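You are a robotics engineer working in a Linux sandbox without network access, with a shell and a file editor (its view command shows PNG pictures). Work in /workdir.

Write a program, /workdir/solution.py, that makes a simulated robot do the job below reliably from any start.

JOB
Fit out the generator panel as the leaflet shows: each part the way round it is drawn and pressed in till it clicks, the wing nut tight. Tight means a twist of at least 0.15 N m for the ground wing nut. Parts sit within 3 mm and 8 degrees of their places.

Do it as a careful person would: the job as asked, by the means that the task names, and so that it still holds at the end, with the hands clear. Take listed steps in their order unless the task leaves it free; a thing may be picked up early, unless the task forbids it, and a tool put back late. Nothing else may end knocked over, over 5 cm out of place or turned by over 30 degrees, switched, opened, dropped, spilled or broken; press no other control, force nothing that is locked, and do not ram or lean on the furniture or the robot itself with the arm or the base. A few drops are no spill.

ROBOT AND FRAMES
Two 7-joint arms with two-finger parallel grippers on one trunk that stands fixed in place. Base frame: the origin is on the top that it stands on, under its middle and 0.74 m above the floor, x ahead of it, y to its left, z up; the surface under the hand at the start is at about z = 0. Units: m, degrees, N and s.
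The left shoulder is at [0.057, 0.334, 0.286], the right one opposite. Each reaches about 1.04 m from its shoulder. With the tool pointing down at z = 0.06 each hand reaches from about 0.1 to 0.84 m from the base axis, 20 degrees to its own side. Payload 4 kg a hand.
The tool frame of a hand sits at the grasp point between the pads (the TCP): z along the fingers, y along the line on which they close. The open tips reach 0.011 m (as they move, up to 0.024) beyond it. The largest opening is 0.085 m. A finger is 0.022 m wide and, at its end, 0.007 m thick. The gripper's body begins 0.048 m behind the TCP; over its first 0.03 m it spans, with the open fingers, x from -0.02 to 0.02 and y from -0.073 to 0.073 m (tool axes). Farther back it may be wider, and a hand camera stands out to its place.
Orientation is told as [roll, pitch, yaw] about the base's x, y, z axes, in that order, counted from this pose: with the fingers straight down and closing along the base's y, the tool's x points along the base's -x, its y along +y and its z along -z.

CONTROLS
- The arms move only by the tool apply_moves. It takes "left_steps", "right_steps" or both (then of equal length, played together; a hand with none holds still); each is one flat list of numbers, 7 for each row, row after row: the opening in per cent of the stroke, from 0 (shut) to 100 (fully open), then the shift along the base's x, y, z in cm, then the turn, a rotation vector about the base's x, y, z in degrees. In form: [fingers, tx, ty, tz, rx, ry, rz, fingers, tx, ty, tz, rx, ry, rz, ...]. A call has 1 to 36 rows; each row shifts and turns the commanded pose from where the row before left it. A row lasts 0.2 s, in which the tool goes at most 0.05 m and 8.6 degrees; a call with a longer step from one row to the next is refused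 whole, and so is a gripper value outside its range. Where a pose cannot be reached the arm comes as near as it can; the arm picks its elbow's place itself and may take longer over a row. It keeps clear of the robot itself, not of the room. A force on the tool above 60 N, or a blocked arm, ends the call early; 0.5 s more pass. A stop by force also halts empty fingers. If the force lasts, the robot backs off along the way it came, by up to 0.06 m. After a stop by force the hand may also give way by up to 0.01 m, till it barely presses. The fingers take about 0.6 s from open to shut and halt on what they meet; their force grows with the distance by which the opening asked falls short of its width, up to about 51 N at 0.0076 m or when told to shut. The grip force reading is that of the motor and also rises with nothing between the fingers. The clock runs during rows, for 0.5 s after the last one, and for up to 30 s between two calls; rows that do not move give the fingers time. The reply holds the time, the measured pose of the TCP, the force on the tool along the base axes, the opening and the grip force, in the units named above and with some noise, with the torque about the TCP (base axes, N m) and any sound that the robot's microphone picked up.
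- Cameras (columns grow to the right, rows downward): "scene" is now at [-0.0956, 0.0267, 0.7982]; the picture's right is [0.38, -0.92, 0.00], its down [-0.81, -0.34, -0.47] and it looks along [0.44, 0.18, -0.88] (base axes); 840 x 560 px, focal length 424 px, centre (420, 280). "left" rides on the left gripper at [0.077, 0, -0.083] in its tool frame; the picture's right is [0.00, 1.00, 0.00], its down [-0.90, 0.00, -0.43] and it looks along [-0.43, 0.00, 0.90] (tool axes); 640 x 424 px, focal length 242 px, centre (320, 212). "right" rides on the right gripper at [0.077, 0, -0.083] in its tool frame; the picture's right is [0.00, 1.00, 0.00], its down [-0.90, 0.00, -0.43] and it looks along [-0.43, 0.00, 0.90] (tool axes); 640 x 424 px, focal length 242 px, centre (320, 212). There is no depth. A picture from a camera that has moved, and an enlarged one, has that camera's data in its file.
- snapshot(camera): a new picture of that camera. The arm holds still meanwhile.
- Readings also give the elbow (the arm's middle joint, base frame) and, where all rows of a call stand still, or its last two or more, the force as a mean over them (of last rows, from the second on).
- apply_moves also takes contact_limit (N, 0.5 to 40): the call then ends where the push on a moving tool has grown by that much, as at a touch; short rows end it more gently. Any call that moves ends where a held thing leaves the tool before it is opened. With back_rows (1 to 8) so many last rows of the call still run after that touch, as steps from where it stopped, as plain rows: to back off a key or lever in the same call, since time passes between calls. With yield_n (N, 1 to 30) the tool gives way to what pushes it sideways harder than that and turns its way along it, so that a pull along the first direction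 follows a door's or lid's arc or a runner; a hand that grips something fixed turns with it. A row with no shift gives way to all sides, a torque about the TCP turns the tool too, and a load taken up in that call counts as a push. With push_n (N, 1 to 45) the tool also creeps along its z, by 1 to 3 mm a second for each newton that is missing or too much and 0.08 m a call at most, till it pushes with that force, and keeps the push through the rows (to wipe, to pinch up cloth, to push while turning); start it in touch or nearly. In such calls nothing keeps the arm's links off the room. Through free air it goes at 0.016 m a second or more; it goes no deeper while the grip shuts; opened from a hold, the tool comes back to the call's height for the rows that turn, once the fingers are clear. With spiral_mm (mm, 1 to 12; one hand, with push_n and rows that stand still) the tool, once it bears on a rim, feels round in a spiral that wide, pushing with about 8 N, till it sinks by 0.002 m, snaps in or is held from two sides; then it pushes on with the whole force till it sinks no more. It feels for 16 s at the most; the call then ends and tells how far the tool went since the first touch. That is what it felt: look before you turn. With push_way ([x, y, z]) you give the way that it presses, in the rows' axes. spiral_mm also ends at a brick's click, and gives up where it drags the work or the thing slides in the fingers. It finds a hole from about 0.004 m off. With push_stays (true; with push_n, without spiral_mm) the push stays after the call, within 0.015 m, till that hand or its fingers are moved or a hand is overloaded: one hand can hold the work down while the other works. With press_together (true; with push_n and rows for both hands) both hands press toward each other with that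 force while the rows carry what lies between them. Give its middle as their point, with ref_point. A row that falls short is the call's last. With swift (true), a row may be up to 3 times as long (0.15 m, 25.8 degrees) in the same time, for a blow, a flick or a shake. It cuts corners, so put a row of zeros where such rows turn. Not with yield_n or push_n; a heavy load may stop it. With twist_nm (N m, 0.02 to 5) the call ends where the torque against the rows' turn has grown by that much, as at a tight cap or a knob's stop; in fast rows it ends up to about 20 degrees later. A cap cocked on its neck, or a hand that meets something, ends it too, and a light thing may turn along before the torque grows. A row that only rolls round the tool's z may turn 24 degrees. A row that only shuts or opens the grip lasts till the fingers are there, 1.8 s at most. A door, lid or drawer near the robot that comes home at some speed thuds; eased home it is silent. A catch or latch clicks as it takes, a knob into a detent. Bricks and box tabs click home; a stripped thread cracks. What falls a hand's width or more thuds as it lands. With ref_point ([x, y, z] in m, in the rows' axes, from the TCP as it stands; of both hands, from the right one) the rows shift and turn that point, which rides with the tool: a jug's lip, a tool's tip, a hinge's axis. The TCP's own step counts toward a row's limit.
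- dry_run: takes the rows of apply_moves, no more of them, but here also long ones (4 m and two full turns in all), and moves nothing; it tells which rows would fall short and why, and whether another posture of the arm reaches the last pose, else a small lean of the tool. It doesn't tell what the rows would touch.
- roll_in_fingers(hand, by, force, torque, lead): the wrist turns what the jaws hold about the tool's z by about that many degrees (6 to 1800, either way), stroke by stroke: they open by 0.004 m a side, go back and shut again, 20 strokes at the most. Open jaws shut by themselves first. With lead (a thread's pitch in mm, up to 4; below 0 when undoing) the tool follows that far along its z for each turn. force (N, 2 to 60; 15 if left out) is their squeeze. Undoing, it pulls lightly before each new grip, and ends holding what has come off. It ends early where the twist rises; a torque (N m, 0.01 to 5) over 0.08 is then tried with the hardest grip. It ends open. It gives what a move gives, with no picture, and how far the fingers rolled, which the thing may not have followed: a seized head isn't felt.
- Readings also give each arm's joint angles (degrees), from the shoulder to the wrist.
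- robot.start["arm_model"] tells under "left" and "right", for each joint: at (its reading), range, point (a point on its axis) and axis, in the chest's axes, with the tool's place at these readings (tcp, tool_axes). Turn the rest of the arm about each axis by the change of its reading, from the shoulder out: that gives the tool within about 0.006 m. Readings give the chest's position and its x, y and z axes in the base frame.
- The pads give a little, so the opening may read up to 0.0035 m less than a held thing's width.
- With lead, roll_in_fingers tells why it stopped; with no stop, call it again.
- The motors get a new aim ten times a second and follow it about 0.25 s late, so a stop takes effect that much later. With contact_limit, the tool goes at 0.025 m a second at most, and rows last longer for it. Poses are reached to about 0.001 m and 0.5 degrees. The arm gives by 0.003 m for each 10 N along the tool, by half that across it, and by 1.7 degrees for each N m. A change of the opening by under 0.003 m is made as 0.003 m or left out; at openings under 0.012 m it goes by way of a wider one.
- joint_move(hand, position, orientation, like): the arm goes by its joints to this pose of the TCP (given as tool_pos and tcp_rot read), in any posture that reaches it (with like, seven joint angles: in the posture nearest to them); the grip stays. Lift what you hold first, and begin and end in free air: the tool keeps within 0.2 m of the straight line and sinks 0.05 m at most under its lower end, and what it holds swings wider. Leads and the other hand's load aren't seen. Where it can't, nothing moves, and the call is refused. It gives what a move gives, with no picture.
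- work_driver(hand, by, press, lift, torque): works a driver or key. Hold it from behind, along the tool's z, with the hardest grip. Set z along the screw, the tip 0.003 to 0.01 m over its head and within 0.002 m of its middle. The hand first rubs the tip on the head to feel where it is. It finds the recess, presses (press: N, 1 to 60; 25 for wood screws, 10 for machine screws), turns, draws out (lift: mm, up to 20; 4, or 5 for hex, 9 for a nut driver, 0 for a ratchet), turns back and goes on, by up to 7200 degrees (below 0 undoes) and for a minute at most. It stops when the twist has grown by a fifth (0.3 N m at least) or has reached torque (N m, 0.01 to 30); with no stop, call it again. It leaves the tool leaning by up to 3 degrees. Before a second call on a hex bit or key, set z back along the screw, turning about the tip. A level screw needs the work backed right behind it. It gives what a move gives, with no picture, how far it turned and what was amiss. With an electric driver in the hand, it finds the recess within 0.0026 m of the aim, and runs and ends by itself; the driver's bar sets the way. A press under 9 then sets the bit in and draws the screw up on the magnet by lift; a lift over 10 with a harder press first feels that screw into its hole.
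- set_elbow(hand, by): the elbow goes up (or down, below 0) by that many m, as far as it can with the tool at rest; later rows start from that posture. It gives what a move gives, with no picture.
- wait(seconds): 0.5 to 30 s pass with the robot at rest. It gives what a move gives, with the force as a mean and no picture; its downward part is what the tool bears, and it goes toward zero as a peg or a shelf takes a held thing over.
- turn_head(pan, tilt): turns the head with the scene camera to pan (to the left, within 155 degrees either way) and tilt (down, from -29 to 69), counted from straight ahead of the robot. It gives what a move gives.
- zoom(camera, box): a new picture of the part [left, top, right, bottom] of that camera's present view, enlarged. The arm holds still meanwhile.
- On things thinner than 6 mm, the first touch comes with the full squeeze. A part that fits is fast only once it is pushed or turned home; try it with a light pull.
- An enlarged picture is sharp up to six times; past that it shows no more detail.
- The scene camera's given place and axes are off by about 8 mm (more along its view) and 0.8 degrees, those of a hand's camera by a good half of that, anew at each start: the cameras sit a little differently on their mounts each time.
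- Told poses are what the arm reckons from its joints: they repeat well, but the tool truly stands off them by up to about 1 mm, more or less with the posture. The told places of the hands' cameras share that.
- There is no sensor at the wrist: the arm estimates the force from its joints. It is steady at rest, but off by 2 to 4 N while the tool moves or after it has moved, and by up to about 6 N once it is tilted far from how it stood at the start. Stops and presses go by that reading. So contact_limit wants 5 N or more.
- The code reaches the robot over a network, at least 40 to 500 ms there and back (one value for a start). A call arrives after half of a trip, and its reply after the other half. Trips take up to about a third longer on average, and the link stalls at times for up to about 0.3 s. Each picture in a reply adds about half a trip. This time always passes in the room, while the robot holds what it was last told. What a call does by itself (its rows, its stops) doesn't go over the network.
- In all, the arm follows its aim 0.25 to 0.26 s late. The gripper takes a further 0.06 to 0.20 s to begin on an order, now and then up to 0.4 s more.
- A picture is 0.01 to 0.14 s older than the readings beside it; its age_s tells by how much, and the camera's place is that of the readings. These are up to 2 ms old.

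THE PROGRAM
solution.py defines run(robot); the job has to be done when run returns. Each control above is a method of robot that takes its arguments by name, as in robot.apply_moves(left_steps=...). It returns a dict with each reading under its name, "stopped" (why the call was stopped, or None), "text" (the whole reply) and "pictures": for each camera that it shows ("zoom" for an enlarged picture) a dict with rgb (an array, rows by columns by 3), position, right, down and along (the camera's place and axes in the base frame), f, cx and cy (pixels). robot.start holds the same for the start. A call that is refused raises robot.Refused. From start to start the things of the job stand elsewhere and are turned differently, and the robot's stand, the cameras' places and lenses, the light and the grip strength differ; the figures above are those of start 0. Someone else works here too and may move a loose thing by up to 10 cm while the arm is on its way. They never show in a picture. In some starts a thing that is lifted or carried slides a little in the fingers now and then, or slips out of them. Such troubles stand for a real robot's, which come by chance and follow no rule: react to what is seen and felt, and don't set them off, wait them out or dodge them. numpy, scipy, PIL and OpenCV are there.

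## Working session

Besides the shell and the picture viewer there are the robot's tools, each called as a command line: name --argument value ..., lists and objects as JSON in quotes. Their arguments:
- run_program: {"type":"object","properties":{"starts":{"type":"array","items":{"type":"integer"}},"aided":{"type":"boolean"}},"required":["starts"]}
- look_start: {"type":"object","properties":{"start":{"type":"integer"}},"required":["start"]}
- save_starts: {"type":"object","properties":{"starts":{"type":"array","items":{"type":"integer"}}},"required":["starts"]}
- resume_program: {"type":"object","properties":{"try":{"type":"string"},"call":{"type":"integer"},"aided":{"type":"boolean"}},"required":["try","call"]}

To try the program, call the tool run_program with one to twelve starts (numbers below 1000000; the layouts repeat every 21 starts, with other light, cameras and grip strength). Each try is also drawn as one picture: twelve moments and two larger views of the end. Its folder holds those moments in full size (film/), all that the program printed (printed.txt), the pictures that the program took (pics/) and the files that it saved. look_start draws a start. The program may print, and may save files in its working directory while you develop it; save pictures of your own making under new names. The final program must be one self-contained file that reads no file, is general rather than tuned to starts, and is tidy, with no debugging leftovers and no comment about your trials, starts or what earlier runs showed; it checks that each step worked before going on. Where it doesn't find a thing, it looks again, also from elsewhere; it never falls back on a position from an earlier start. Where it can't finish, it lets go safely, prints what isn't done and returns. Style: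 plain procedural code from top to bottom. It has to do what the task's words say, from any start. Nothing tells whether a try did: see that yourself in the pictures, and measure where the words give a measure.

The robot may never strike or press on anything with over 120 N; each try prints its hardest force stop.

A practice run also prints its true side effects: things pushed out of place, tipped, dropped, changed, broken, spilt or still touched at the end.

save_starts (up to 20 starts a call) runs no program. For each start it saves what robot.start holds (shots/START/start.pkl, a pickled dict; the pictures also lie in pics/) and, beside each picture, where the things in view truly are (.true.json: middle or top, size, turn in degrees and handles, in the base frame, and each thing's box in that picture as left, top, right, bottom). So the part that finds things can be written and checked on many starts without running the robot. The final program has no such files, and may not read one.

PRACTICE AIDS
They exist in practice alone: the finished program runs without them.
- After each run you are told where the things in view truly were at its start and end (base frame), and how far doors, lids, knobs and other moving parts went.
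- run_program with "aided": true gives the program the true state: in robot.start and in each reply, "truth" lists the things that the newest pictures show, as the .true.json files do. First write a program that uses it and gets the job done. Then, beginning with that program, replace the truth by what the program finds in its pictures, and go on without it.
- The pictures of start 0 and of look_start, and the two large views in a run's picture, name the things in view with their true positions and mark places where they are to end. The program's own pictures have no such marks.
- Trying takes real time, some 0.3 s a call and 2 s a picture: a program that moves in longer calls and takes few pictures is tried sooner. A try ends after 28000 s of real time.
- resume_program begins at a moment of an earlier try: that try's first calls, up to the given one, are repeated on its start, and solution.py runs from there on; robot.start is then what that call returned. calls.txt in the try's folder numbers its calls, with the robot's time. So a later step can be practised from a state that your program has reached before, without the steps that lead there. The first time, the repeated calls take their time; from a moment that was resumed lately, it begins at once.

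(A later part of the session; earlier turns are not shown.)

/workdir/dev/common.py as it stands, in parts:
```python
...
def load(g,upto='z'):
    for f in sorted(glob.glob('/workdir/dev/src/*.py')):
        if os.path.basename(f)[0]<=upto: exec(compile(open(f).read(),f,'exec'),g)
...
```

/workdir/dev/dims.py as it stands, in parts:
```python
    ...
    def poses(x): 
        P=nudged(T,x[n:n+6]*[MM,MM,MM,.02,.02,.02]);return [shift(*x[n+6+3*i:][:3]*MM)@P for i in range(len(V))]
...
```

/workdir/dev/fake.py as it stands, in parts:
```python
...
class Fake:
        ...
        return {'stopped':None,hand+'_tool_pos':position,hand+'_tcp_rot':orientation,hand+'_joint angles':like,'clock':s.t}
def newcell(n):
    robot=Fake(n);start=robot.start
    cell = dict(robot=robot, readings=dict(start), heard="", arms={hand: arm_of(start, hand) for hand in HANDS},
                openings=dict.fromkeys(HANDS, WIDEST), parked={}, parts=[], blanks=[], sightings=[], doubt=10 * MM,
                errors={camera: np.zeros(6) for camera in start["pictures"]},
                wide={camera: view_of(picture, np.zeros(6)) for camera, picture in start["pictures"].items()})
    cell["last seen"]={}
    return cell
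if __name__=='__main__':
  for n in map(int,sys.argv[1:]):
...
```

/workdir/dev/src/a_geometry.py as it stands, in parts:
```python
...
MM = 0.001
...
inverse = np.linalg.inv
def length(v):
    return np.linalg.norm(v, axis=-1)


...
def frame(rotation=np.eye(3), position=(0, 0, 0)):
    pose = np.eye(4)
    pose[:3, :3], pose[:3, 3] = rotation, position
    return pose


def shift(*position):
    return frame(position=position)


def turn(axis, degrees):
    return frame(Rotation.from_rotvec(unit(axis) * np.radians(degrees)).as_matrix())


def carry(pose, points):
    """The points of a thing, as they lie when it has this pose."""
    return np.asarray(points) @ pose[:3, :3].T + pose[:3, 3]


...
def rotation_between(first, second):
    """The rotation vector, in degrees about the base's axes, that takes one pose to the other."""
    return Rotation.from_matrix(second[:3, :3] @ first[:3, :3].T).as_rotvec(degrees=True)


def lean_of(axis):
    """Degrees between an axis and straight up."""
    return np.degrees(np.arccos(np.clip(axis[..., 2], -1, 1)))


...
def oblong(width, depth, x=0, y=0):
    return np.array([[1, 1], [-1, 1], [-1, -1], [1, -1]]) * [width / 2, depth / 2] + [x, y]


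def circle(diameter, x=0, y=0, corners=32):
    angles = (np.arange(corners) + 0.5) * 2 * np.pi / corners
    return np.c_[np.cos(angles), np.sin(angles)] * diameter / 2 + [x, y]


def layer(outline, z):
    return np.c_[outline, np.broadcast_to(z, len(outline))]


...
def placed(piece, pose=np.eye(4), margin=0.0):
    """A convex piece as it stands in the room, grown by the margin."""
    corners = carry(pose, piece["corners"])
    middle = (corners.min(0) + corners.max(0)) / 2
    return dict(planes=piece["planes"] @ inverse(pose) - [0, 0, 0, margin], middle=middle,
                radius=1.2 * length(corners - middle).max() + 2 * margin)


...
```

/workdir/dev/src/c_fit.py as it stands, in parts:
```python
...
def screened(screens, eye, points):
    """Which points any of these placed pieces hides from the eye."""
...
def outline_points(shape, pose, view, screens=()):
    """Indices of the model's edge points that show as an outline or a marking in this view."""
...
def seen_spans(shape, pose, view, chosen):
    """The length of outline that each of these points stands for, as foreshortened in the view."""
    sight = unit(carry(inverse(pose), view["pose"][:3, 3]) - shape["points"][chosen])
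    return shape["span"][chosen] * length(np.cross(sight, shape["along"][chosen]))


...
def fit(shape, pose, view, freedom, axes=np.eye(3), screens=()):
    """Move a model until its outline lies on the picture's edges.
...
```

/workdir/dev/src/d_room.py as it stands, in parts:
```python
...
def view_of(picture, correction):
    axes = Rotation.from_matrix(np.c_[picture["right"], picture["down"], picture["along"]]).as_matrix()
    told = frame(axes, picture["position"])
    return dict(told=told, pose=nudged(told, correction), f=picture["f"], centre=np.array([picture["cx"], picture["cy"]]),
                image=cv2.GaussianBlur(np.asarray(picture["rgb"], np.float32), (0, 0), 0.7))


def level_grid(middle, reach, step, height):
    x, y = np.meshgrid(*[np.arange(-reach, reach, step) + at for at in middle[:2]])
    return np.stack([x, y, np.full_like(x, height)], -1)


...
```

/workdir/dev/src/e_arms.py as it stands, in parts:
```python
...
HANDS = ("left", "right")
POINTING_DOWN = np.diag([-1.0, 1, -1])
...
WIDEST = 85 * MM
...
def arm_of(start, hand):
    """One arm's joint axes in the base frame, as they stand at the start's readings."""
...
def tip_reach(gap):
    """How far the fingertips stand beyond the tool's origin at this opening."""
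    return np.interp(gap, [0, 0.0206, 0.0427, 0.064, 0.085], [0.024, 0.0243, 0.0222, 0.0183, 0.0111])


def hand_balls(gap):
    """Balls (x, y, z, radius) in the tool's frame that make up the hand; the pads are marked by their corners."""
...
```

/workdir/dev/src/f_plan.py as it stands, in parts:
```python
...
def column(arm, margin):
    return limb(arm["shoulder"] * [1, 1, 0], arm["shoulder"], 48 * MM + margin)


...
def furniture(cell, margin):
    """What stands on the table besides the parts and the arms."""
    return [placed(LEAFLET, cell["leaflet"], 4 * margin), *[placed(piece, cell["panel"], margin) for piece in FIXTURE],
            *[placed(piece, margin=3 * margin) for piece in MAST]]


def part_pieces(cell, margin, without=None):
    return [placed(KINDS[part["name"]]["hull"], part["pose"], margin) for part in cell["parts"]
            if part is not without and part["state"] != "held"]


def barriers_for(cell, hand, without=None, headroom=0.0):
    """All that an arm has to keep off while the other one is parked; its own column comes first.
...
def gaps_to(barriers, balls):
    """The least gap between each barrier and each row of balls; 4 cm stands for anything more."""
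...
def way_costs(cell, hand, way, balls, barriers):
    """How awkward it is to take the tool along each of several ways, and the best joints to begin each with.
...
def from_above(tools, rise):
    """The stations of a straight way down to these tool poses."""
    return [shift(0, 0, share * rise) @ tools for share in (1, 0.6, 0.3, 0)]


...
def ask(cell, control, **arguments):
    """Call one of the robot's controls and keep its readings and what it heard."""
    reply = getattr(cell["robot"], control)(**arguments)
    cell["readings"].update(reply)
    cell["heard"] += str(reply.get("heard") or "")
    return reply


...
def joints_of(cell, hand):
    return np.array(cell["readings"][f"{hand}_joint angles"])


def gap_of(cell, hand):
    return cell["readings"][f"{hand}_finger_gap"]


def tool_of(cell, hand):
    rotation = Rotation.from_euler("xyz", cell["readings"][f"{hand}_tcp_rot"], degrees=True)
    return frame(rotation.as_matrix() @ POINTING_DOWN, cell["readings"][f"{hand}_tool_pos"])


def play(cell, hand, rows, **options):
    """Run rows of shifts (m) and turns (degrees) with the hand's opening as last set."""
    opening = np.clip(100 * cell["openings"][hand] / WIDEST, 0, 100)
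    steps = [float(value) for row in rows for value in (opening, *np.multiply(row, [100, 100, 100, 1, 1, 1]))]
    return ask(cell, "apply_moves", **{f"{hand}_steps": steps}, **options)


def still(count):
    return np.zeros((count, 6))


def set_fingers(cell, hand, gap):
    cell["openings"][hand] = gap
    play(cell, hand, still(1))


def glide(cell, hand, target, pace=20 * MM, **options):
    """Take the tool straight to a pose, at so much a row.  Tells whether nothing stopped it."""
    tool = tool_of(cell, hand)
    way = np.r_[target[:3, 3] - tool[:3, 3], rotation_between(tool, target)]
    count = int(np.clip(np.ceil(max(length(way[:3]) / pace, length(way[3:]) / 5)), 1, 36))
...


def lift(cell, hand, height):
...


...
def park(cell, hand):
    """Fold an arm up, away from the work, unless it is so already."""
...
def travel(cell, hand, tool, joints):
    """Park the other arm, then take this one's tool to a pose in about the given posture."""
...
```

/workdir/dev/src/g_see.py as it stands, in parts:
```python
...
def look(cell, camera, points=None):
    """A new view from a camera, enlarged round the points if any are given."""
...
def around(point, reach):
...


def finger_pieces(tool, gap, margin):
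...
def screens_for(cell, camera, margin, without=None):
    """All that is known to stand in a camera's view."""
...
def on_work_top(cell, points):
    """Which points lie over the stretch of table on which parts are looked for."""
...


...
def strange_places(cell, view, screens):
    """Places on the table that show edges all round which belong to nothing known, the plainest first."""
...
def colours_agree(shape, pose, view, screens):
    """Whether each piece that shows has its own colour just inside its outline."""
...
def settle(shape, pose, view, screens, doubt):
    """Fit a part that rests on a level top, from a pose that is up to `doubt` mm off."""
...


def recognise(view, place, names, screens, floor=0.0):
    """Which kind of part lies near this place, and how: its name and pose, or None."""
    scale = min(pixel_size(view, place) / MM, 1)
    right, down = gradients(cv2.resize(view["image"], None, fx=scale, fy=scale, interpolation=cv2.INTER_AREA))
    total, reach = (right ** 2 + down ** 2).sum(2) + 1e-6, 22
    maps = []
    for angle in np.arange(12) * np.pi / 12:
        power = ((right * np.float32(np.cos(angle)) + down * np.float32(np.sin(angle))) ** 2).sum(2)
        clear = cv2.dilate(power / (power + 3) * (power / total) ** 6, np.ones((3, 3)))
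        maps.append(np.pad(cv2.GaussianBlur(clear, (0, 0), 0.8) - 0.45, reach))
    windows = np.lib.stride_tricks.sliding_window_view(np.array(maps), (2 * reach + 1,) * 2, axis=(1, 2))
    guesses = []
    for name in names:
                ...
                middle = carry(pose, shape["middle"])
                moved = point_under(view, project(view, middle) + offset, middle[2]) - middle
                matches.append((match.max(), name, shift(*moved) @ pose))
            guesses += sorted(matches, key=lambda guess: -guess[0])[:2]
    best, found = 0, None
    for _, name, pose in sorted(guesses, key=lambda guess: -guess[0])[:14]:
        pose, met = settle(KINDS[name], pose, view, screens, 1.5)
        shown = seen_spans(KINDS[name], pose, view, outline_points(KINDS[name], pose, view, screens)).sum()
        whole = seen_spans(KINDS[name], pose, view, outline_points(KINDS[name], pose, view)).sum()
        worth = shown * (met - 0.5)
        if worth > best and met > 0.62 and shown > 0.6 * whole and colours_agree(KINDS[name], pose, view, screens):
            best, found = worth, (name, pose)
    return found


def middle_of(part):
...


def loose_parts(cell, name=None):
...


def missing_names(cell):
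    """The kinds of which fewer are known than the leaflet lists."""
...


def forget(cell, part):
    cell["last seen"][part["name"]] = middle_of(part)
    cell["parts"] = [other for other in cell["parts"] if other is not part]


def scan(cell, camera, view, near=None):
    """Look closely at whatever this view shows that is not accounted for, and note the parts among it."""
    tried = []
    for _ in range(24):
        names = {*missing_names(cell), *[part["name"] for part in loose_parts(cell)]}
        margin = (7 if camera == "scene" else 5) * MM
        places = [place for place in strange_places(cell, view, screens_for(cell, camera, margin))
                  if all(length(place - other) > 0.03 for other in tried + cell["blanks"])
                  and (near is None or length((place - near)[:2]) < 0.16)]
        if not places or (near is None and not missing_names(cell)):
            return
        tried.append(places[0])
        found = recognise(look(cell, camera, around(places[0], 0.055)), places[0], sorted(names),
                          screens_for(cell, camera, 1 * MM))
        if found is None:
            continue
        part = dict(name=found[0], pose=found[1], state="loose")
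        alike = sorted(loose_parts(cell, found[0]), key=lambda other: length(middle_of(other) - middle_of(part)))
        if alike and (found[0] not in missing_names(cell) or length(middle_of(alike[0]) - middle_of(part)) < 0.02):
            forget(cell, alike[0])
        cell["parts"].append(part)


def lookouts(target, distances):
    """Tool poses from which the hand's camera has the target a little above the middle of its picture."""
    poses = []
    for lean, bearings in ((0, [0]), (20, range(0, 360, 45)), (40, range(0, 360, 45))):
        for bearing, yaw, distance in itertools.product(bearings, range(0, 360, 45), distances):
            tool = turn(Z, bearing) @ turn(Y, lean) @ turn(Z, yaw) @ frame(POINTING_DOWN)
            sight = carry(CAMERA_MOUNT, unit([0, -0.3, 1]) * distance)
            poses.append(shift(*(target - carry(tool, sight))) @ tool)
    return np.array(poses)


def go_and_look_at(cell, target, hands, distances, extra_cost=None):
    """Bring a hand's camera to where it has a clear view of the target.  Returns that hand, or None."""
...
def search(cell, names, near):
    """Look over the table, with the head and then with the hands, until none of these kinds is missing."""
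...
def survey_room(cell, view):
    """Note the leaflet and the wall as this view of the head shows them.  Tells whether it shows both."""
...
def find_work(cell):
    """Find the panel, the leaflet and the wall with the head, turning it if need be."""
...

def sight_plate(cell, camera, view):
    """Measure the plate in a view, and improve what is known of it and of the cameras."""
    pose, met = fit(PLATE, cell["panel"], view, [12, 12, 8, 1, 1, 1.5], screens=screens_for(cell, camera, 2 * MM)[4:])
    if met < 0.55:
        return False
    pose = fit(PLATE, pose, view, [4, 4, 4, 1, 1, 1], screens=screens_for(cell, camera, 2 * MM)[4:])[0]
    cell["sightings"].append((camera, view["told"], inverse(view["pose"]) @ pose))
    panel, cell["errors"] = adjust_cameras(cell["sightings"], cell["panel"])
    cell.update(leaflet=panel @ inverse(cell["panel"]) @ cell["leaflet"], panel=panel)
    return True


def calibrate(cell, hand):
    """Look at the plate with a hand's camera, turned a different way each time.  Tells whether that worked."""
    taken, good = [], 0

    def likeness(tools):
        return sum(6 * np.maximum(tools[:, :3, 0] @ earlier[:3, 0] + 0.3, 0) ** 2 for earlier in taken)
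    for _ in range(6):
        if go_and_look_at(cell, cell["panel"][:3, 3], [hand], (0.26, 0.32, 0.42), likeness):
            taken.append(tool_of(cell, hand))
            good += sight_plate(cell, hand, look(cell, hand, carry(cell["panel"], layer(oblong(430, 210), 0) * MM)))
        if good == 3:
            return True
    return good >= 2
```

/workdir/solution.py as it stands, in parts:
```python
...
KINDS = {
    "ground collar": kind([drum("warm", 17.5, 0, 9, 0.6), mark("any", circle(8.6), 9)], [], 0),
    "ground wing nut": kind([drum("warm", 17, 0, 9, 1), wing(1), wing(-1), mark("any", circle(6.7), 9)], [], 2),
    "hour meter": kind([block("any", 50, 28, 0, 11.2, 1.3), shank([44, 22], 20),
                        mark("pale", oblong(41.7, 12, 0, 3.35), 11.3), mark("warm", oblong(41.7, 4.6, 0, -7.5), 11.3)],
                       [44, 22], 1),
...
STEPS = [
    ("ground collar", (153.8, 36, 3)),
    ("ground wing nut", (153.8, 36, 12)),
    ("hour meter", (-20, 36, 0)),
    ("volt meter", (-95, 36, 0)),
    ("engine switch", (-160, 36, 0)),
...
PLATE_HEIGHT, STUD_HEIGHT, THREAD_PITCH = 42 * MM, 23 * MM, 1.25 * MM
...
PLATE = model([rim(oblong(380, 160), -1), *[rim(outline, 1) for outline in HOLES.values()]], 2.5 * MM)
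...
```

```bash
cd /workdir; cat > dev/sub.py <<'E'
def sub(p,*pairs):
    p='/workdir/dev/'+p;s=open(p).read()
    for a,b in zip(pairs[::2],pairs[1::2]):
        assert s.count(a)==1,(p,a,s.count(a))
        s=s.replace(a,b)
    open(p,'w').write(s)
def swap(p,first,after,new):
    p='/workdir/dev/'+p;s=open(p).read()
    a=s.index(first);b=s.index(after,a+1) if after else len(s)
    open(p,'w').write(s[:a]+new+s[b:])
E
cd dev; python3 - <<'E'
from sub import *
swap('src/g_see.py','def forget(','def lookouts(','''def forget(cell, part):
    cell["last seen"][part["name"]] = middle_of(part)
    cell["parts"] = [other for other in cell["parts"] if other is not part]


def examine(cell, camera, place, names):
    """Look closely at a place.  Note and return the part that lies there, if it is of one of these kinds."""
    def distance(part):
        return length((middle_of(part) - place)[:2])
    known = min([part for part in loose_parts(cell) if distance(part) < 0.04], key=distance, default=None)
    found = recognise(look(cell, camera, around(place, 0.06)), place, names, screens_for(cell, camera, 1 * MM, known))
    if found is None:
        return None
    part = dict(name=found[0], pose=found[1], state="loose")
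    place = middle_of(part)
    for other in loose_parts(cell):
        if distance(other) < 0.015:
            forget(cell, other)
    if part["name"] not in missing_names(cell):
        forget(cell, min(loose_parts(cell, part["name"]), key=distance))
    cell["parts"].append(part)
    return part


def scan(cell, camera, view, near=None):
    """Examine whatever this view shows that is not accounted for."""
    tried = []
    for _ in range(24):
        margin = (7 if camera == "scene" else 5) * MM
        places = [place for place in strange_places(cell, view, screens_for(cell, camera, margin))
                  if all(length(place - other) > 0.03 for other in tried)
                  and (near is None or length((place - near)[:2]) < 0.16)]
        names = sorted({*missing_names(cell), *[part["name"] for part in loose_parts(cell)]})
        if not places or not names or (near is None and not missing_names(cell)):
            return
        tried.append(places[0])
        examine(cell, camera, places[0], names)


def review(cell, hand, part):
    """Look again, from close by, at a part and at what lies round it.  Returns the part as now seen, or None."""
    place = middle_of(part)
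    view = look(cell, hand)
    for other in loose_parts(cell):
        shape, screens = KINDS[other["name"]], screens_for(cell, hand, 1 * MM, other)
        if 0 < length(middle_of(other) - place) < 0.12 and shown_share(shape, other["pose"], view, screens) > 0.8:
            pose, met = settle(shape, other["pose"], view, screens, 3)
            if met > 0.6:
                other["pose"] = pose
    forget(cell, part)
    part = examine(cell, hand, place, [part["name"]])
    scan(cell, hand, view, place)
    return part


''')
sub('src/g_see.py',
'''def recognise(view''','''def shown_share(shape, pose, view, screens):
    """How much of a model's outline lies in the picture and is not screened."""
    unbounded = dict(view, centre=view["centre"] + 5000, image=np.empty((10000, 10000, 0)))
    shown, whole = outline_points(shape, pose, view, screens), outline_points(shape, pose, unbounded)
    return seen_spans(shape, pose, view, shown).sum() / max(seen_spans(shape, pose, view, whole).sum(), 1 * MM)


def recognise(view''',
'+ 1e-6, 22','+ 1e-6, 30',
'''        whole = seen_spans(KINDS[name], pose, view, outline_points(KINDS[name], pose, view)).sum()
        worth = shown * (met - 0.5)
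        if worth > best and met > 0.62 and shown > 0.6 * whole and colours_agree(KINDS[name], pose, view, screens):''',
'''        worth = shown * (met - 0.45)
        if worth > best and met > 0.58 and shown_share(KINDS[name], pose, view, screens) > 0.6 \\
                and colours_agree(KINDS[name], pose, view, screens):''',
'''def sight_plate(cell, camera, view):
    """Measure the plate in a view, and improve what is known of it and of the cameras."""
    pose, met''','''def sight_plate(cell, camera, view=None):
    """Measure the plate in a view, and improve what is known of it and of the cameras."""
    view = view or look(cell, camera, carry(cell["panel"], layer(oblong(430, 210), 0) * MM))
    pose, met''',
'''[4, 4, 4, 1, 1, 1], screens=screens_for(cell, camera, 2 * MM)[4:])[0]
''','''[4, 4, 8, 2, 2, 1], screens=screens_for(cell, camera, 2 * MM)[4:])[0]
    cell["sightings"] = [sighting for sighting in cell["sightings"] if not sighting[0] == camera == "scene"]
''',
'sight_plate(cell, hand, look(cell, hand, carry(cell["panel"], layer(oblong(430, 210), 0) * MM)))','sight_plate(cell, hand)')
E
cat > src/h_grasp.py <<'E'


# ---------------------------------------------------------------- choosing how to take a part

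HOVER = 70 * MM
PAD_HALF_WIDTH = 11 * MM
STROKE_TURNS = (50, 100, 150, 200)


def floor_under(pose, name):
    """The level plane on which a part rests in this pose, in the part's own frame."""
    return pose[2] - [0, 0, 0, carry(pose, KINDS[name]["corners"])[:, 2].min()]


def grasps_for(name, floors, steepest):
    """Ways to hold a part by its flange with the fingertips clear of two planes, one at each end of the errand.

    Yields, for each width across the pads, the tool's poses in the part's frame and their costs."""
    shape = KINDS[name]
    groups = [(shape["width"][1], (0, 180)), (shape["width"][0], (90, 270))]
    if name == NUT:
        groups = groups[:1]
    elif len(shape["pieces"][0]["corners"]) > 32:
        groups = [(shape["width"][0], range(0, 360, 30))]
    centre = np.array([0, 0, shape["height"] / 2, 1])
    clearance = (2.5 if name == NUT else 1.5) * MM
    for width, bearings in groups:
        grasps, costs = [], []
        for bearing, pitch in itertools.product(bearings, range(-180, 180, 12)):
            axes = (turn(Z, bearing) @ frame(POINTING_DOWN) @ turn(Y, pitch))[:3, :3]
            sideways, closing, downward = (np.array(floors)[:, :3] @ axes).T
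            leans = np.degrees(np.arccos(np.clip(-downward, -1, 1)))
            if (leans > steepest).any() or np.abs(closing).max() > 0.25:
                continue
            asides = np.array([0, -2.5, 2.5, -5, 5])[:, None] * MM
            room = floors @ centre + asides * sideways - clearance - np.abs(sideways) * PAD_HALF_WIDTH
            depths = np.minimum(((room - np.abs(closing) * (width / 2 + 7 * MM)) / -downward).min(1), 6 * MM)
            best = (np.minimum(depths, 3 * MM) - 0.2 * np.abs(asides[:, 0])).argmax()
            if depths[best] > -1.7 * MM:
                grasps.append(frame(axes, centre[:3] + axes @ [asides[best, 0], 0, depths[best] - tip_reach(width)]))
                costs.append(leans @ [0.02, 0.06] + 300 * max(3 * MM - depths[best], 0))
        if grasps:
            yield width, np.array(grasps), np.array(costs)


def seats_for(cell, step):
    """All the poses in which the step's part sits as the leaflet draws it."""
    name, seat = step
    count = 12 if name == NUT else KINDS[name]["alike"] or 12
    return np.array([cell["panel"] @ shift(*np.multiply(seat, MM)) @ turn(Z, 360 * k / count) for k in range(count)])


def placing_costs(cell, hand, part, width, grasps, goals, turns=()):
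    """The costs and first joints of setting the part down at each goal with each grasp, and then turning it."""
    tools = (goals[:, None] @ grasps).reshape(-1, 4, 4)
    way = from_above(tools, HOVER) + [tools @ turn(Z, angle) for angle in turns]
    costs, joints = way_costs(cell, hand, way, hand_balls(width + 8 * MM), barriers_for(cell, hand, part))
    return costs.reshape(len(goals), -1), joints.reshape(len(goals), -1, 7)


def plan_errand(cell, hand, part, goals, floor, steepest, turns=()):
    """The easiest way for a hand to take a loose part to one of the goals; its cost is infinite if there is none."""
    plan = dict(cost=np.inf)
    barriers = barriers_for(cell, hand, part)
    for width, grasps, costs in grasps_for(part["name"], [floor_under(part["pose"], part["name"]), floor], [57, steepest]):
        taking, joints = way_costs(cell, hand, from_above(part["pose"] @ grasps, HOVER), hand_balls(width + 12 * MM), barriers)
        costs = costs + taking + length(joints - joints_of(cell, hand)) / 120
        able = np.isfinite(costs)
        if able.any():
            costs[able] += placing_costs(cell, hand, part, width, grasps[able], goals, turns)[0].min(0)
        best = costs.argmin()
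        if costs[best] < plan["cost"]:
            plan = dict(cost=costs[best], hand=hand, part=part, width=width, grasp=grasps[best], joints=joints[best], goals=goals)
    return plan


def reach_costs(cell, hand, points, leans):
    """How awkward it is for a hand to come down on each of these points, turned as suits it best."""
    rotations = np.array([turn(Z, yaw) @ frame(POINTING_DOWN) @ turn(Y, lean) for yaw in range(0, 360, 90) for lean in leans])
    tools = np.array([shift(*point) @ rotations @ shift(0, 0, -0.03) for point in points]).reshape(-1, 4, 4)
    costs = way_costs(cell, hand, from_above(tools, HOVER)[::3], hand_balls(0.05), barriers_for(cell, hand))[0]
    return costs.reshape(len(points), -1).min(1)


def free_spots(cell, hand, part, step):
    """A few clear places on the table that this hand reaches, and from which the step's seat is handy."""
    spots = level_grid(cell["panel"][:3, 3], 0.6, 0.04, 0).reshape(-1, 3)
    spots = spots[on_work_top(cell, spots) & (carry(inverse(cell["panel"]), spots)[:, 1] > -0.27)]
    standing = [*furniture(cell, 1 * MM), *part_pieces(cell, 0), *[column(arm, 0) for arm in cell["arms"].values()]]
    spots = spots[gaps_to(standing, np.c_[spots + 0.02 * Z, np.full(len(spots), 0.04)][:, None]).min(0) > 0.025]
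    seat = seats_for(cell, step)[0][:3, 3] + 0.02 * Z
    reach = {each: reach_costs(cell, each, spots + 0.02 * Z, [0]) for each in HANDS}
    onward = np.min([reach[each] + reach_costs(cell, each, [seat], [0, -24, 24]) + (each != hand) for each in HANDS], axis=0)
    costs = reach[hand] + onward + 2 * length(spots - middle_of(part)) + 2 * length(spots - seat)
    return spots[np.argsort(costs)[:4]]


def table_goals(spots, rest):
    return np.array([shift(*spot) @ turn(Z, yaw) @ rest for spot in spots for yaw in range(0, 360, 30)])


def plan_step(cell, step):
    """The easiest errand that furthers a step: a part straight to its seat, or else to a better place or pose."""
    def easiest(plans):
        return min(plans, key=lambda plan: plan["cost"])
    name = step[0]
    errands = list(itertools.product(HANDS, loose_parts(cell, name)))
    steepest, turns = (1, STROKE_TURNS) if name == NUT else (25, ())
    best = easiest([dict(plan_errand(cell, hand, part, seats_for(cell, step), [0, 0, 1, 0], steepest, turns), direct=True)
                    for hand, part in errands])
    for rest in KINDS[name]["rests"][:-1]:
        if best["cost"] < (18 if best["direct"] else np.inf):
            break
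        plan = easiest([plan_errand(cell, hand, part, table_goals(free_spots(cell, hand, part, step), rest),
                                    floor_under(rest, name), 50) for hand, part in errands])
        best = easiest([best, dict(plan, cost=plan["cost"] + 9, direct=False)])
    return best if np.isfinite(best["cost"]) else None
E
cat > src/i_work.py <<'E'


# ---------------------------------------------------------------- handling a part

def held_pose(cell, part):
    return tool_of(cell, part["hand"]) @ part["in_hand"]


def grips(cell, hand, width):
    return width - 5 * MM < gap_of(cell, hand) < width + 2.5 * MM


def still_held(cell, part):
    """Whether the part is still between the fingers.  If it is not, it counts as missing from now on."""
    part["pose"] = held_pose(cell, part)
    if gap_of(cell, part["hand"]) < 5 * MM:
        forget(cell, part)
        return False
    return True


def pick_up(cell, plan):
    """Come down on a part from above it, grip it and lift it.  Tells whether it came along."""
    hand, part, width = plan["hand"], plan["part"], plan["width"]
    target = part["pose"] @ plan["grasp"]
    set_fingers(cell, hand, width + 12 * MM)
    glide(cell, hand, shift(0, 0, 45 * MM) @ target)
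    if glide(cell, hand, target, 5 * MM, contact_limit=10):
        set_fingers(cell, hand, 0)
        if grips(cell, hand, width):
            part.update(state="held", hand=hand, width=width, grasp=plan["grasp"], in_hand=inverse(plan["grasp"]))
        else:
            set_fingers(cell, hand, width + 12 * MM)
    lift(cell, hand, HOVER)
    return part["state"] == "held" and still_held(cell, part)


def bring(cell, part, goals, turns=()):
    """Carry a held part to above the easiest of the goals.  Returns that goal, or None."""
    hand = part["hand"]
    costs, joints = (values[:, 0] for values in placing_costs(cell, hand, part, part["width"], part["grasp"][None], goals, turns))
    costs += length(joints - joints_of(cell, hand)) / 200
    for k in np.argsort(costs)[:4]:
        arrived = np.isfinite(costs[k]) and travel(cell, hand, shift(0, 0, HOVER) @ goals[k] @ part["grasp"], joints[k])
        if not still_held(cell, part):
            break
        if arrived:
            return goals[k]
    return None


def measure_in_hand(cell, part, view):
    """Note how the part sits between the fingers.  Tells whether the view shows that."""
    shape, tool = KINDS[part["name"]], tool_of(cell, part["hand"])
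    fingers = finger_pieces(tool, gap_of(cell, part["hand"]), 0.5 * MM)
    pose, met = fit(shape, held_pose(cell, part), view, [1.5, 0.8, 1, 0.5, 1.5, 1], tool[:3, :3], fingers)
    slid, better = fit(shape, held_pose(cell, part), view, [5, 1, 5, 1.5, 10, 3], tool[:3, :3], fingers)
    if better > met + 0.06:
        pose, met = fit(shape, slid, view, [1.5, 0.8, 1.5, 0.5, 2, 1], tool[:3, :3], fingers)
    if met > 0.5:
        part.update(pose=pose, in_hand=inverse(tool) @ pose)
    return met > 0.5


def let_go(cell, part, pose, state):
    set_fingers(cell, part["hand"], part["width"] + 8 * MM)
    part.update(pose=pose, state=state)


def set_down(cell, part, goals):
    """Stand a held part on the table in one of these poses.  Tells whether that was done."""
    hand = part["hand"]
    goal = bring(cell, part, goals)
    if goal is None:
        return False
    measure_in_hand(cell, part, look(cell, hand, around(middle_of(part), 0.04)))
    target = goal @ inverse(part["in_hand"])
    glide(cell, hand, shift(0, 0, 35 * MM) @ target)
    glide(cell, hand, target, 3 * MM, contact_limit=7)
    held = still_held(cell, part)
    let_go(cell, part, part["pose"], "loose")
    lift(cell, hand, HOVER)
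    return held


def put_aside(cell, part, step):
    """Get a held part out of the hand and onto the table: on a clear spot if one can be reached."""
    spots = free_spots(cell, part["hand"], part, step)
    for rest in KINDS[part["name"]]["rests"]:
        if not still_held(cell, part) or set_down(cell, part, table_goals(spots, rest)) or part["state"] != "held":
            return
    if still_held(cell, part):
        glide(cell, part["hand"], shift(0, 0, -part["pose"][2, 3]) @ tool_of(cell, part["hand"]), 5 * MM, contact_limit=7)
        let_go(cell, part, held_pose(cell, part), "loose")
        lift(cell, part["hand"], HOVER)


def fetch(cell, step):
    """Get a part for the step into a hand that can fit it.  Returns the part, or None."""
    name, seen = step[0], None
    for _ in range(14):
        if not loose_parts(cell, name):
            search(cell, [name], cell["last seen"].get(name, cell["panel"][:3, 3]))
        plan = plan_step(cell, step) if loose_parts(cell, name) else None
        if plan is None:
            return None
        hand, part = plan["hand"], plan["part"]
        hover, tool = shift(0, 0, HOVER) @ part["pose"] @ plan["grasp"], tool_of(cell, hand)
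        if part is not seen or length((hover - tool)[:3, 3]) > 0.025 or length(rotation_between(tool, hover)) > 15:
            seen = review(cell, hand, part) if travel(cell, hand, hover, plan["joints"]) else None
            continue
        seen = None
        if pick_up(cell, plan):
            if plan["direct"]:
                return part
            if not set_down(cell, part, plan["goals"]) and part["state"] == "held":
                put_aside(cell, part, step)
    return None


# ---------------------------------------------------------------- fitting a part

def press(cell, hand, force, rows, **options):
    """Push straight down with so many newtons, then take the push off again.  Returns the tool's pose under it."""
    play(cell, hand, still(rows), push_n=force, push_way=[0, 0, -1], **options)
    pressed = tool_of(cell, hand)
    play(cell, hand, [0.3 * MM * max(cell["readings"][f"{hand}_contact_force"][2], 0) * np.eye(6)[2]])
    return pressed


def aim(cell, part, goal):
    """Measure the held part and the plate round its seat in one view.  Returns the seat as this hand sees it."""
    hand = part["hand"]
    view = look(cell, hand, np.vstack([around(middle_of(part), 0.035), carry(goal, layer(circle(130), 0) * MM)]))
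    measure_in_hand(cell, part, view)
    screens = [*part_pieces(cell, 1.5 * MM), placed(KINDS[part["name"]]["hull"], part["pose"], 1 * MM),
               *finger_pieces(tool_of(cell, hand), gap_of(cell, hand), 2 * MM)]
    plate, met = fit(PLATE, cell["panel"], view, [1.5, 1.5, 0.3, 0, 0, 0.15], screens=screens)
    return plate @ inverse(cell["panel"]) @ goal if met > 0.5 else goal


def set_in(cell, part, step, seat):
    """Lower the held part into its hole or over the stud, feeling for it if need be.  Tells whether it went in."""
    hand, name = part["hand"], part["name"]
    entry = KINDS[name]["depth"] or STUD_HEIGHT - step[1][2] * MM
    target = seat @ inverse(part["in_hand"])
    glide(cell, hand, shift(0, 0, entry + 20 * MM) @ target)
    glide(cell, hand, shift(0, 0, entry + 3 * MM) @ target, 4 * MM, contact_limit=8)
    for options in ({}, dict(spiral_mm=3)):
        if not still_held(cell, part):
            return False
        if press(cell, hand, 8, 4 + int(entry / (3 * MM)), **options)[2, 3] - target[2, 3] < entry - (3 if name == NUT else 5) * MM:
            return still_held(cell, part)
    return False


def clicks_home(cell, hand):
    """Press down, harder each time, until a click is heard."""
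    for force in (28, 45):
        if "snap" not in cell["heard"]:
            press(cell, hand, force, 8)
    return "snap" in cell["heard"]


def press_with_fingertips(cell, part):
    """Press a part that stands in its hole on the top of its flange, either side of any knob."""
    hand, shape = part["hand"], KINDS[part["name"]]
    axes = tool_of(cell, hand)[:3, :3]
    gap = max(shape["knob"] @ np.abs(part["grasp"][:2, 1]) + 2.5 * MM, part["width"] - 16 * MM)
    lowest = [-PAD_HALF_WIDTH * np.clip(axes[2, 0] / 0.1, -1, 1), 0, tip_reach(gap)]
    target = frame(axes, carry(part["pose"], shape["height"] * Z) - axes @ lowest)
    set_fingers(cell, hand, gap)
    glide(cell, hand, shift(0, 0, 25 * MM) @ target)
    glide(cell, hand, shift(0, 0, 2 * MM) @ target, 3 * MM, contact_limit=8)
    clicked = clicks_home(cell, hand)
    lift(cell, hand, HOVER)
    return clicked


def sits_right(cell, part):
    """Whether the hand's camera shows the part where it was left."""
    shape, hand = KINDS[part["name"]], part["hand"]
    view = look(cell, hand, around(middle_of(part), 0.04))
    pose, met = fit(shape, part["pose"], view, [2, 2, 1, 0.5, 0.5, 2], screens=screens_for(cell, hand, 0.5 * MM, part)[4:])
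    return met > 0.42 and length((pose - part["pose"])[:3, 3]) < 5 * MM


def twist_of(cell, hand):
    """The torque against a clockwise turn, as a mean of several readings."""
    return np.mean([ask(cell, "wait", seconds=0.5)[f"{hand}_wrist_torque"][2] for _ in range(5)])


def comes_tight(cell, hand):
    """Turn the nut on by a few degrees at a time.  Tells whether the twist rose well past what counts as tight."""
    slack = np.clip(twist_of(cell, hand), -0.1, 0.08)
    for _ in range(8):
        play(cell, hand, [[0, 0, 0, 0, 0, -3], *still(1)])
        if twist_of(cell, hand) - slack > 0.28:
            return True
    return False


def tighten(cell, part, seat):
    """Run the nut down the stud by half turns, with a fresh grip for each.  Tells whether it came tight."""
    hand, start = part["hand"], shift(0, 0, THREAD_PITCH / 2) @ seat @ part["grasp"]

    def turned():
        local = inverse(start) @ tool_of(cell, hand)
        return (np.degrees(np.arctan2(local[1, 0], local[0, 0])) + 60) % 360 - 60
    for _ in range(22):
        set_fingers(cell, hand, 47 * MM)
        if turned() > 10:
            play(cell, hand, [[0, 0, 0, 0, 0, turned() / 10]] * 10)
        glide(cell, hand, start)
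        set_fingers(cell, hand, 0)
        if not grips(cell, hand, part["width"]):
            return False
        for _ in range(5):
            rows = round((180 - turned()) / 7.5)
            if rows < 1 or not play(cell, hand, [[0, 0, -THREAD_PITCH / 48, 0, 0, -7.5]] * rows, twist_nm=0.27)["stopped"]:
                break
            if comes_tight(cell, hand):
                turn_made = turned()
                part["pose"] = seat @ turn(Z, -turn_made)
                return True
    return False


def fit_held_part(cell, part, step):
    """Take a held part to its seat and make it fast there.  Tells whether that worked."""
    hand, name = part["hand"], part["name"]
    goal = bring(cell, part, seats_for(cell, step), STROKE_TURNS if name == NUT else ())
    cell["heard"] = ""
    for _ in range(3):
        if goal is None or not still_held(cell, part):
            return False
        seat = aim(cell, part, goal)
        if set_in(cell, part, step, seat):
            break
        glide(cell, hand, shift(0, 0, HOVER) @ goal @ part["grasp"])
    else:
        return False
    part["pose"] = seat
    fast = tighten(cell, part, seat) if name == NUT else not KINDS[name]["depth"] or clicks_home(cell, hand)
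    let_go(cell, part, part["pose"], "fitted")
    lift(cell, hand, HOVER)
    in_place = sits_right(cell, part)
    if in_place and not fast and name != NUT:
        fast = press_with_fingertips(cell, part) or press_with_fingertips(cell, part)
    if not in_place and not (fast and name != STEPS[0][0]):
        forget(cell, part)
        return False
    return fast


def do_step(cell, step):
    """Fit one part, with several tries.  Tells whether it is fitted."""
    for _ in range(6):
        part = fetch(cell, step)
        if part is None:
            return False
        if fit_held_part(cell, part, step):
            return True
        if any(part is other for other in cell["parts"]):
            if part["state"] == "fitted":
                return False
            put_aside(cell, part, step)
    return False
E
cat > src/z_run.py <<'E'


# ---------------------------------------------------------------- the job

def new_cell(robot):
    """What the program knows of the robot and the room; all that follows adds to it."""
    start = robot.start
    return {"robot": robot, "readings": dict(start), "heard": "", "arms": {hand: arm_of(start, hand) for hand in HANDS},
            "openings": dict.fromkeys(HANDS, WIDEST), "parked": {}, "parts": [], "last seen": {}, "sightings": [],
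            "doubt": 10 * MM, "errors": {camera: np.zeros(6) for camera in start["pictures"]},
            "wide": {camera: view_of(picture, np.zeros(6)) for camera, picture in start["pictures"].items()}}


def run(robot):
    cell = new_cell(robot)
    if not (find_work(cell) and all(calibrate(cell, hand) for hand in HANDS)):
        print("Not done: the panel could not be found and measured, so nothing is fitted.")
        return
    cell["doubt"] = 1 * MM
    for hand in HANDS:
        park(cell, hand)
    sight_plate(cell, "scene")
    survey_room(cell, look(cell, "scene"))
    search(cell, list(KINDS), cell["panel"][:3, 3])

    for number, step in enumerate(STEPS):
        if not do_step(cell, step):
            print("Not done:", ", ".join(name for name, _ in STEPS[number:]))
            break
    else:
        print("All parts are fitted.")
    for hand in HANDS:
        park(cell, hand)
E
python3 - <<'E'
from sub import *
swap('fake.py','def newcell','if __name__','def newcell(n): return new_cell(Fake(n))\n')
E
cat > t_plan.py <<'E'
from fake import *
def truths(n):
    out=[]
    for m in (n%21,n%21+21):
        for f in glob.glob(f'/workdir/shots/{m}/pics/*.true.json'):
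            for t in json.load(open(f))['things']:
                if t['name'] in KINDS and not any(length(np.array(t['centre'])-u['centre'])<0.02 for u in out): out.append(t)
    return out
def truepose(t):
    sh=KINDS[t['name']]
    for rest in sh['rests']:
        if abs(lean_of(rest[:3,2])-t['tilt'])>8 or (t['tilt']>5 and abs(rest[2,0])<0.5): continue
        T=turn(Z,t['yaw']-np.degrees(np.arctan2(rest[1,0],rest[0,0])))@rest
        T[:2,3]+=np.array(t['centre'][:2])-carry(T,sh['middle'])[:2]
        return T
def pitch_of(g): return round(lean_of(-g[:3,2]))
if __name__=='__main__':
  for n in map(int,sys.argv[1:]):
    cell=newcell(n);find_work(cell);cell['doubt']=MM;t0=time.time()
    cell['parts']=[dict(name=t['name'],pose=truepose(t),state='loose') for t in truths(n)]
    s=f'{n} park {[park(cell,h) for h in HANDS]} {[int(q[0]) for q in cell["parked"].values()]}:'
    for step in STEPS:
        if not loose_parts(cell,step[0]): s+=' -';continue
        s+=' '+step[0].split()[-2 if 'meter' in step[0] or 'outlet' in step[0] else -1][:4]+'='
        for k in range(3):
            plan=plan_step(cell,step)
            if plan is None: s+='NONE!!';break
            part=plan['part'];hand=plan['hand']
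            ok=travel(cell,hand,shift(0,0,HOVER)@part['pose']@plan['grasp'],plan['joints'])
            part.update(state="held", hand=hand, width=plan['width'], grasp=plan["grasp"], in_hand=inverse(plan["grasp"]))
            cell['readings'][hand+'_finger_gap']=plan['width']
            g=bring(cell,part,plan['goals'],STROKE_TURNS if step[0]==NUT and plan['direct'] else ())
            s+='%s%d/%d%s%s%s'%(hand[0],plan['cost'],pitch_of(plan['grasp']),'' if ok else 'NOROUTE!!','NOBRING!!' if g is None else '','' if plan['direct'] else '>')
            part.update(pose=plan['goals'][0] if g is None else g,state='fitted' if plan['direct'] else 'loose')
            if plan['direct']: break
    print(s,'sim',round(cell['robot'].t),'cpu',round(time.time()-t0),flush=True)
E
(python3 t_plan.py 0 1 2 3 4 5 6 7 8 9 10 > ../tmp/p1.txt 2>&1 &  python3 t_plan.py 11 12 13 14 15 16 17 18 19 20 > ../tmp/p2.txt 2>&1; wait); cat ../tmp/p1.txt ../tmp/p2.txt
```

```text
0 park [True, True] [-140, -20]: coll=l5/0 nut=r3/0 hour=l3/12 volt=l4/0 swit=l9/24 ligh=l3/0 ligh=l15/36>r2/0 squa=l6/24 squa=l7/12 brea=l12/24 brea=r13/96>r17/48>r2/0 roun=r2/0 port=r2/0 cap=r3/12 sim 182 cpu 15
1 park [True, True] [20, -60]: coll=r19/36>l4/12 nut=l4/0 hour=l2/0 volt=l2/0 swit=r16/48>r3/0 ligh=r3/12 ligh=l3/0 squa=l2/0 squa=l3/0 brea=r8/24 brea=l9/24 roun=l5/24 port=r15/48>r2/0 cap=l3/12 sim 185 cpu 13
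2 park [True, True] [20, -50]: coll=l4/0 nut=l17/24>l3/0 hour=r2/0 volt=l3/0 swit=l18/48>l3/0 ligh=l2/0 ligh=l2/0 squa=l2/0 squa=r2/0 brea=l9/24 brea=l15/48>l2/0 roun=r2/0 port=r1/0 cap=NONE!! sim 153 cpu 16
3 park [True, True] [-130, -30]: coll=l4/0 nut=l3/0 hour=l3/0 volt=l4/0 swit=l13/96>l10/84>l17/48> ligh=r5/24 - squa=l5/12 squa=l6/12 brea=r9/24 brea=l16/48>l3/0 roun=r3/0 port=l3/0 cap=l2/0 sim 194 cpu 14
4 park [True, True] [30, -60]: coll=r19/36>r3/0 nut=r14/12>r4/0 hour=l2/0 volt=r4/0 swit=l15/48>l2/0 ligh=l3/12 ligh=l3/0 squa=l2/0 squa=r4/0NOROUTE!! brea=r15/48>r2/0 brea=r18/120>r15/48>r2/0 roun=r2/0 port=r2/0 cap=r3/12 sim 166 cpu 22
5 park [True, True] [-140, 40]: coll=r3/0 nut=r17/24>r4/0 hour=r4/12 volt=l4/12 swit=l16/48>l3/0 ligh=l3/0 ligh=l3/0 squa=l2/0 squa=l3/0 brea=l17/48NOROUTE!!>l3/0 brea=NONE!! roun=r2/0 port=r2/0 cap=r3/12 sim 136 cpu 22
6 park [True, True] [-130, 30]: coll=r3/0 nut=l6/0 hour=r2/0 volt=l3/0 swit=r13/84>l16/48>l3/0 ligh=r3/0 ligh=r2/0 squa=l3/0 squa=r5/12 brea=l11/24 brea=r13/84>r12/24 roun=r3/12 port=r4/12 cap=r3/0 sim 218 cpu 19
7 park [True, True] [-130, -20]: coll=r4/0 nut=r4/0 hour=r3/12 volt=l4/12 - ligh=r5/12 ligh=l3/0 squa=l5/12 squa=l11/0>l6/24 brea=l16/48>l5/12 brea=l17/36>r2/0 roun=r3/0 port=l3/0 cap=r2/0 sim 163 cpu 9
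8 park [True, True] [-140, -20]: coll=r3/0 nut=r3/0 hour=l3/0 volt=l3/0 swit=l13/96>l17/48>l4/0 - ligh=r5/24 squa=r6/12 squa=r7/12 brea=r12/84>l16/36>l5/12 brea=r12/84>l17/48>l3/0 roun=r1/0 port=l3/0NOROUTE!! cap=l2/0 sim 203 cpu 22
9 park [True, True] [-60, 20]: coll=r3/0 nut=r16/24>r3/0 hour=l3/0 volt=l15/48>l2/0 swit=l15/24>l2/0 ligh=r4/0 ligh=r5/24 squa=r3/0 squa=l7/24 brea=r17/48>r2/0 brea=r16/120NOROUTE!!>r8/24NOROUTE!! roun=l4/12 port=r2/0 cap=l3/0 sim 177 cpu 28
10 park [True, True] [-140, -20]: coll=r3/0 nut=NONE!! hour=r5/12 volt=l5/0 swit=l11/84>l10/84>l10/84> ligh=l3/0 ligh=l3/0 squa=l6/24 squa=r4/0 brea=r17/48>r2/0 brea=r12/72>r16/48>r2/0 roun=l5/12 port=l2/0 cap=l3/0 sim 152 cpu 22
11 park [True, True] [-130, -20]: - nut=l4/0 hour=l5/12 volt=l6/24 swit=l11/84>l16/48>l4/12 ligh=l4/12 ligh=l3/12 squa=l6/24 squa=r7/12 brea=r17/48>r2/0 brea=r16/108>r17/48>r2/0 roun=l6/24 port=r3/0 cap=r2/0 sim 188 cpu 22
12 park [True, True] [-130, -20]: coll=r3/0 nut=r5/0 hour=l5/0 volt=l5/0 swit=l10/24 ligh=l5/0 ligh=l2/0 squa=r4/0 squa=l6/24 brea=r13/24NOROUTE!! brea=r11/84>r10/84>r10/84> roun=r3/12 port=l3/0 cap=r2/0 sim 181 cpu 14
13 park [True, True] [-140, -20]: coll=l4/0 nut=l4/0 hour=l4/0 volt=l4/0 swit=l17/48>l4/0 ligh=l3/0 ligh=l3/0 squa=l7/24 - brea=l10/24 brea=r12/84>r8/24 roun=r2/0 port=r6/24 cap=r3/12 sim 138 cpu 10
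14 park [True, True] [-130, -20]: coll=r3/0 nut=l4/0 hour=l4/0 volt=r5/12 swit=l9/24 ligh=l4/12 ligh=l2/0 squa=r4/12 squa=l6/24 brea=l11/24 brea=NONE!! roun=l3/12 port=r2/0 cap=r2/0 sim 163 cpu 10
15 park [True, True] [-150, -20]: coll=r4/0 nut=r3/0 hour=l4/0 volt=l4/0 swit=l9/24 ligh=l3/12 - squa=l5/12 squa=l7/12 brea=l13/84>l16/48>r4/0 brea=NONE!! roun=r2/0 port=r3/0 cap=r2/0 sim 134 cpu 16
16 park [True, True] [-140, -110]: coll=r4/0NOROUTE!!NOBRING!! nut=r5/0NOROUTE!!NOBRING!! hour=l3/0 volt=l2/0 swit=l8/24 ligh=l2/0 ligh=l4/12 squa=l4/0 squa=l5/0 brea=l10/24NOROUTE!! brea=l12/84>l10/84>l16/48> roun=r3/0NOROUTE!!NOBRING!! port=r3/0NOROUTE!!NOBRING!! cap=r3/0NOROUTE!!NOBRING!! sim 109 cpu 62
17 park [True, True] [30, -60]: coll=l4/0 nut=l16/24>l4/0 hour=l2/0 volt=l3/12 swit=l10/24 ligh=l2/0 ligh=r3/0 squa=r2/0 squa=r3/0 brea=l16/48>l2/0 brea=l12/84>r10/24 roun=r2/0 port=r3/12 cap=r5/24 sim 155 cpu 17
18 park [True, True] [-160, -20]: coll=r3/0 nut=r3/0 hour=l3/12 volt=l4/0 swit=l13/84>l16/36>l3/0 ligh=l8/24 ligh=l3/0 squa=l4/12 squa=l6/24 brea=r11/24NOROUTE!! brea=r16/48>r2/0 roun=r4/0 port=r2/0 cap=r2/0 sim 139 cpu 16
19 park [True, True] [-60, 20]: coll=r3/0 nut=l4/0 hour=l2/0 volt=l3/12 swit=l10/84>l10/84>l10/84> ligh=l4/24 ligh=l2/0 squa=r8/24 squa=r16/48>r3/0 brea=r11/24 brea=r16/48>r2/0 roun=r2/0 port=l4/12 cap=r2/0 sim 160 cpu 17
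20 park [True, True] [20, -50]: coll=l5/0 nut=NONE!! hour=l3/0 volt=l3/0 swit=r17/48>r3/0 ligh=l2/0 ligh=r4/12 squa=l2/0 squa=l2/0 brea=r9/24 brea=l13/84>r9/24 roun=r2/0 port=r2/12 cap=l6/24 sim 163 cpu 18
```

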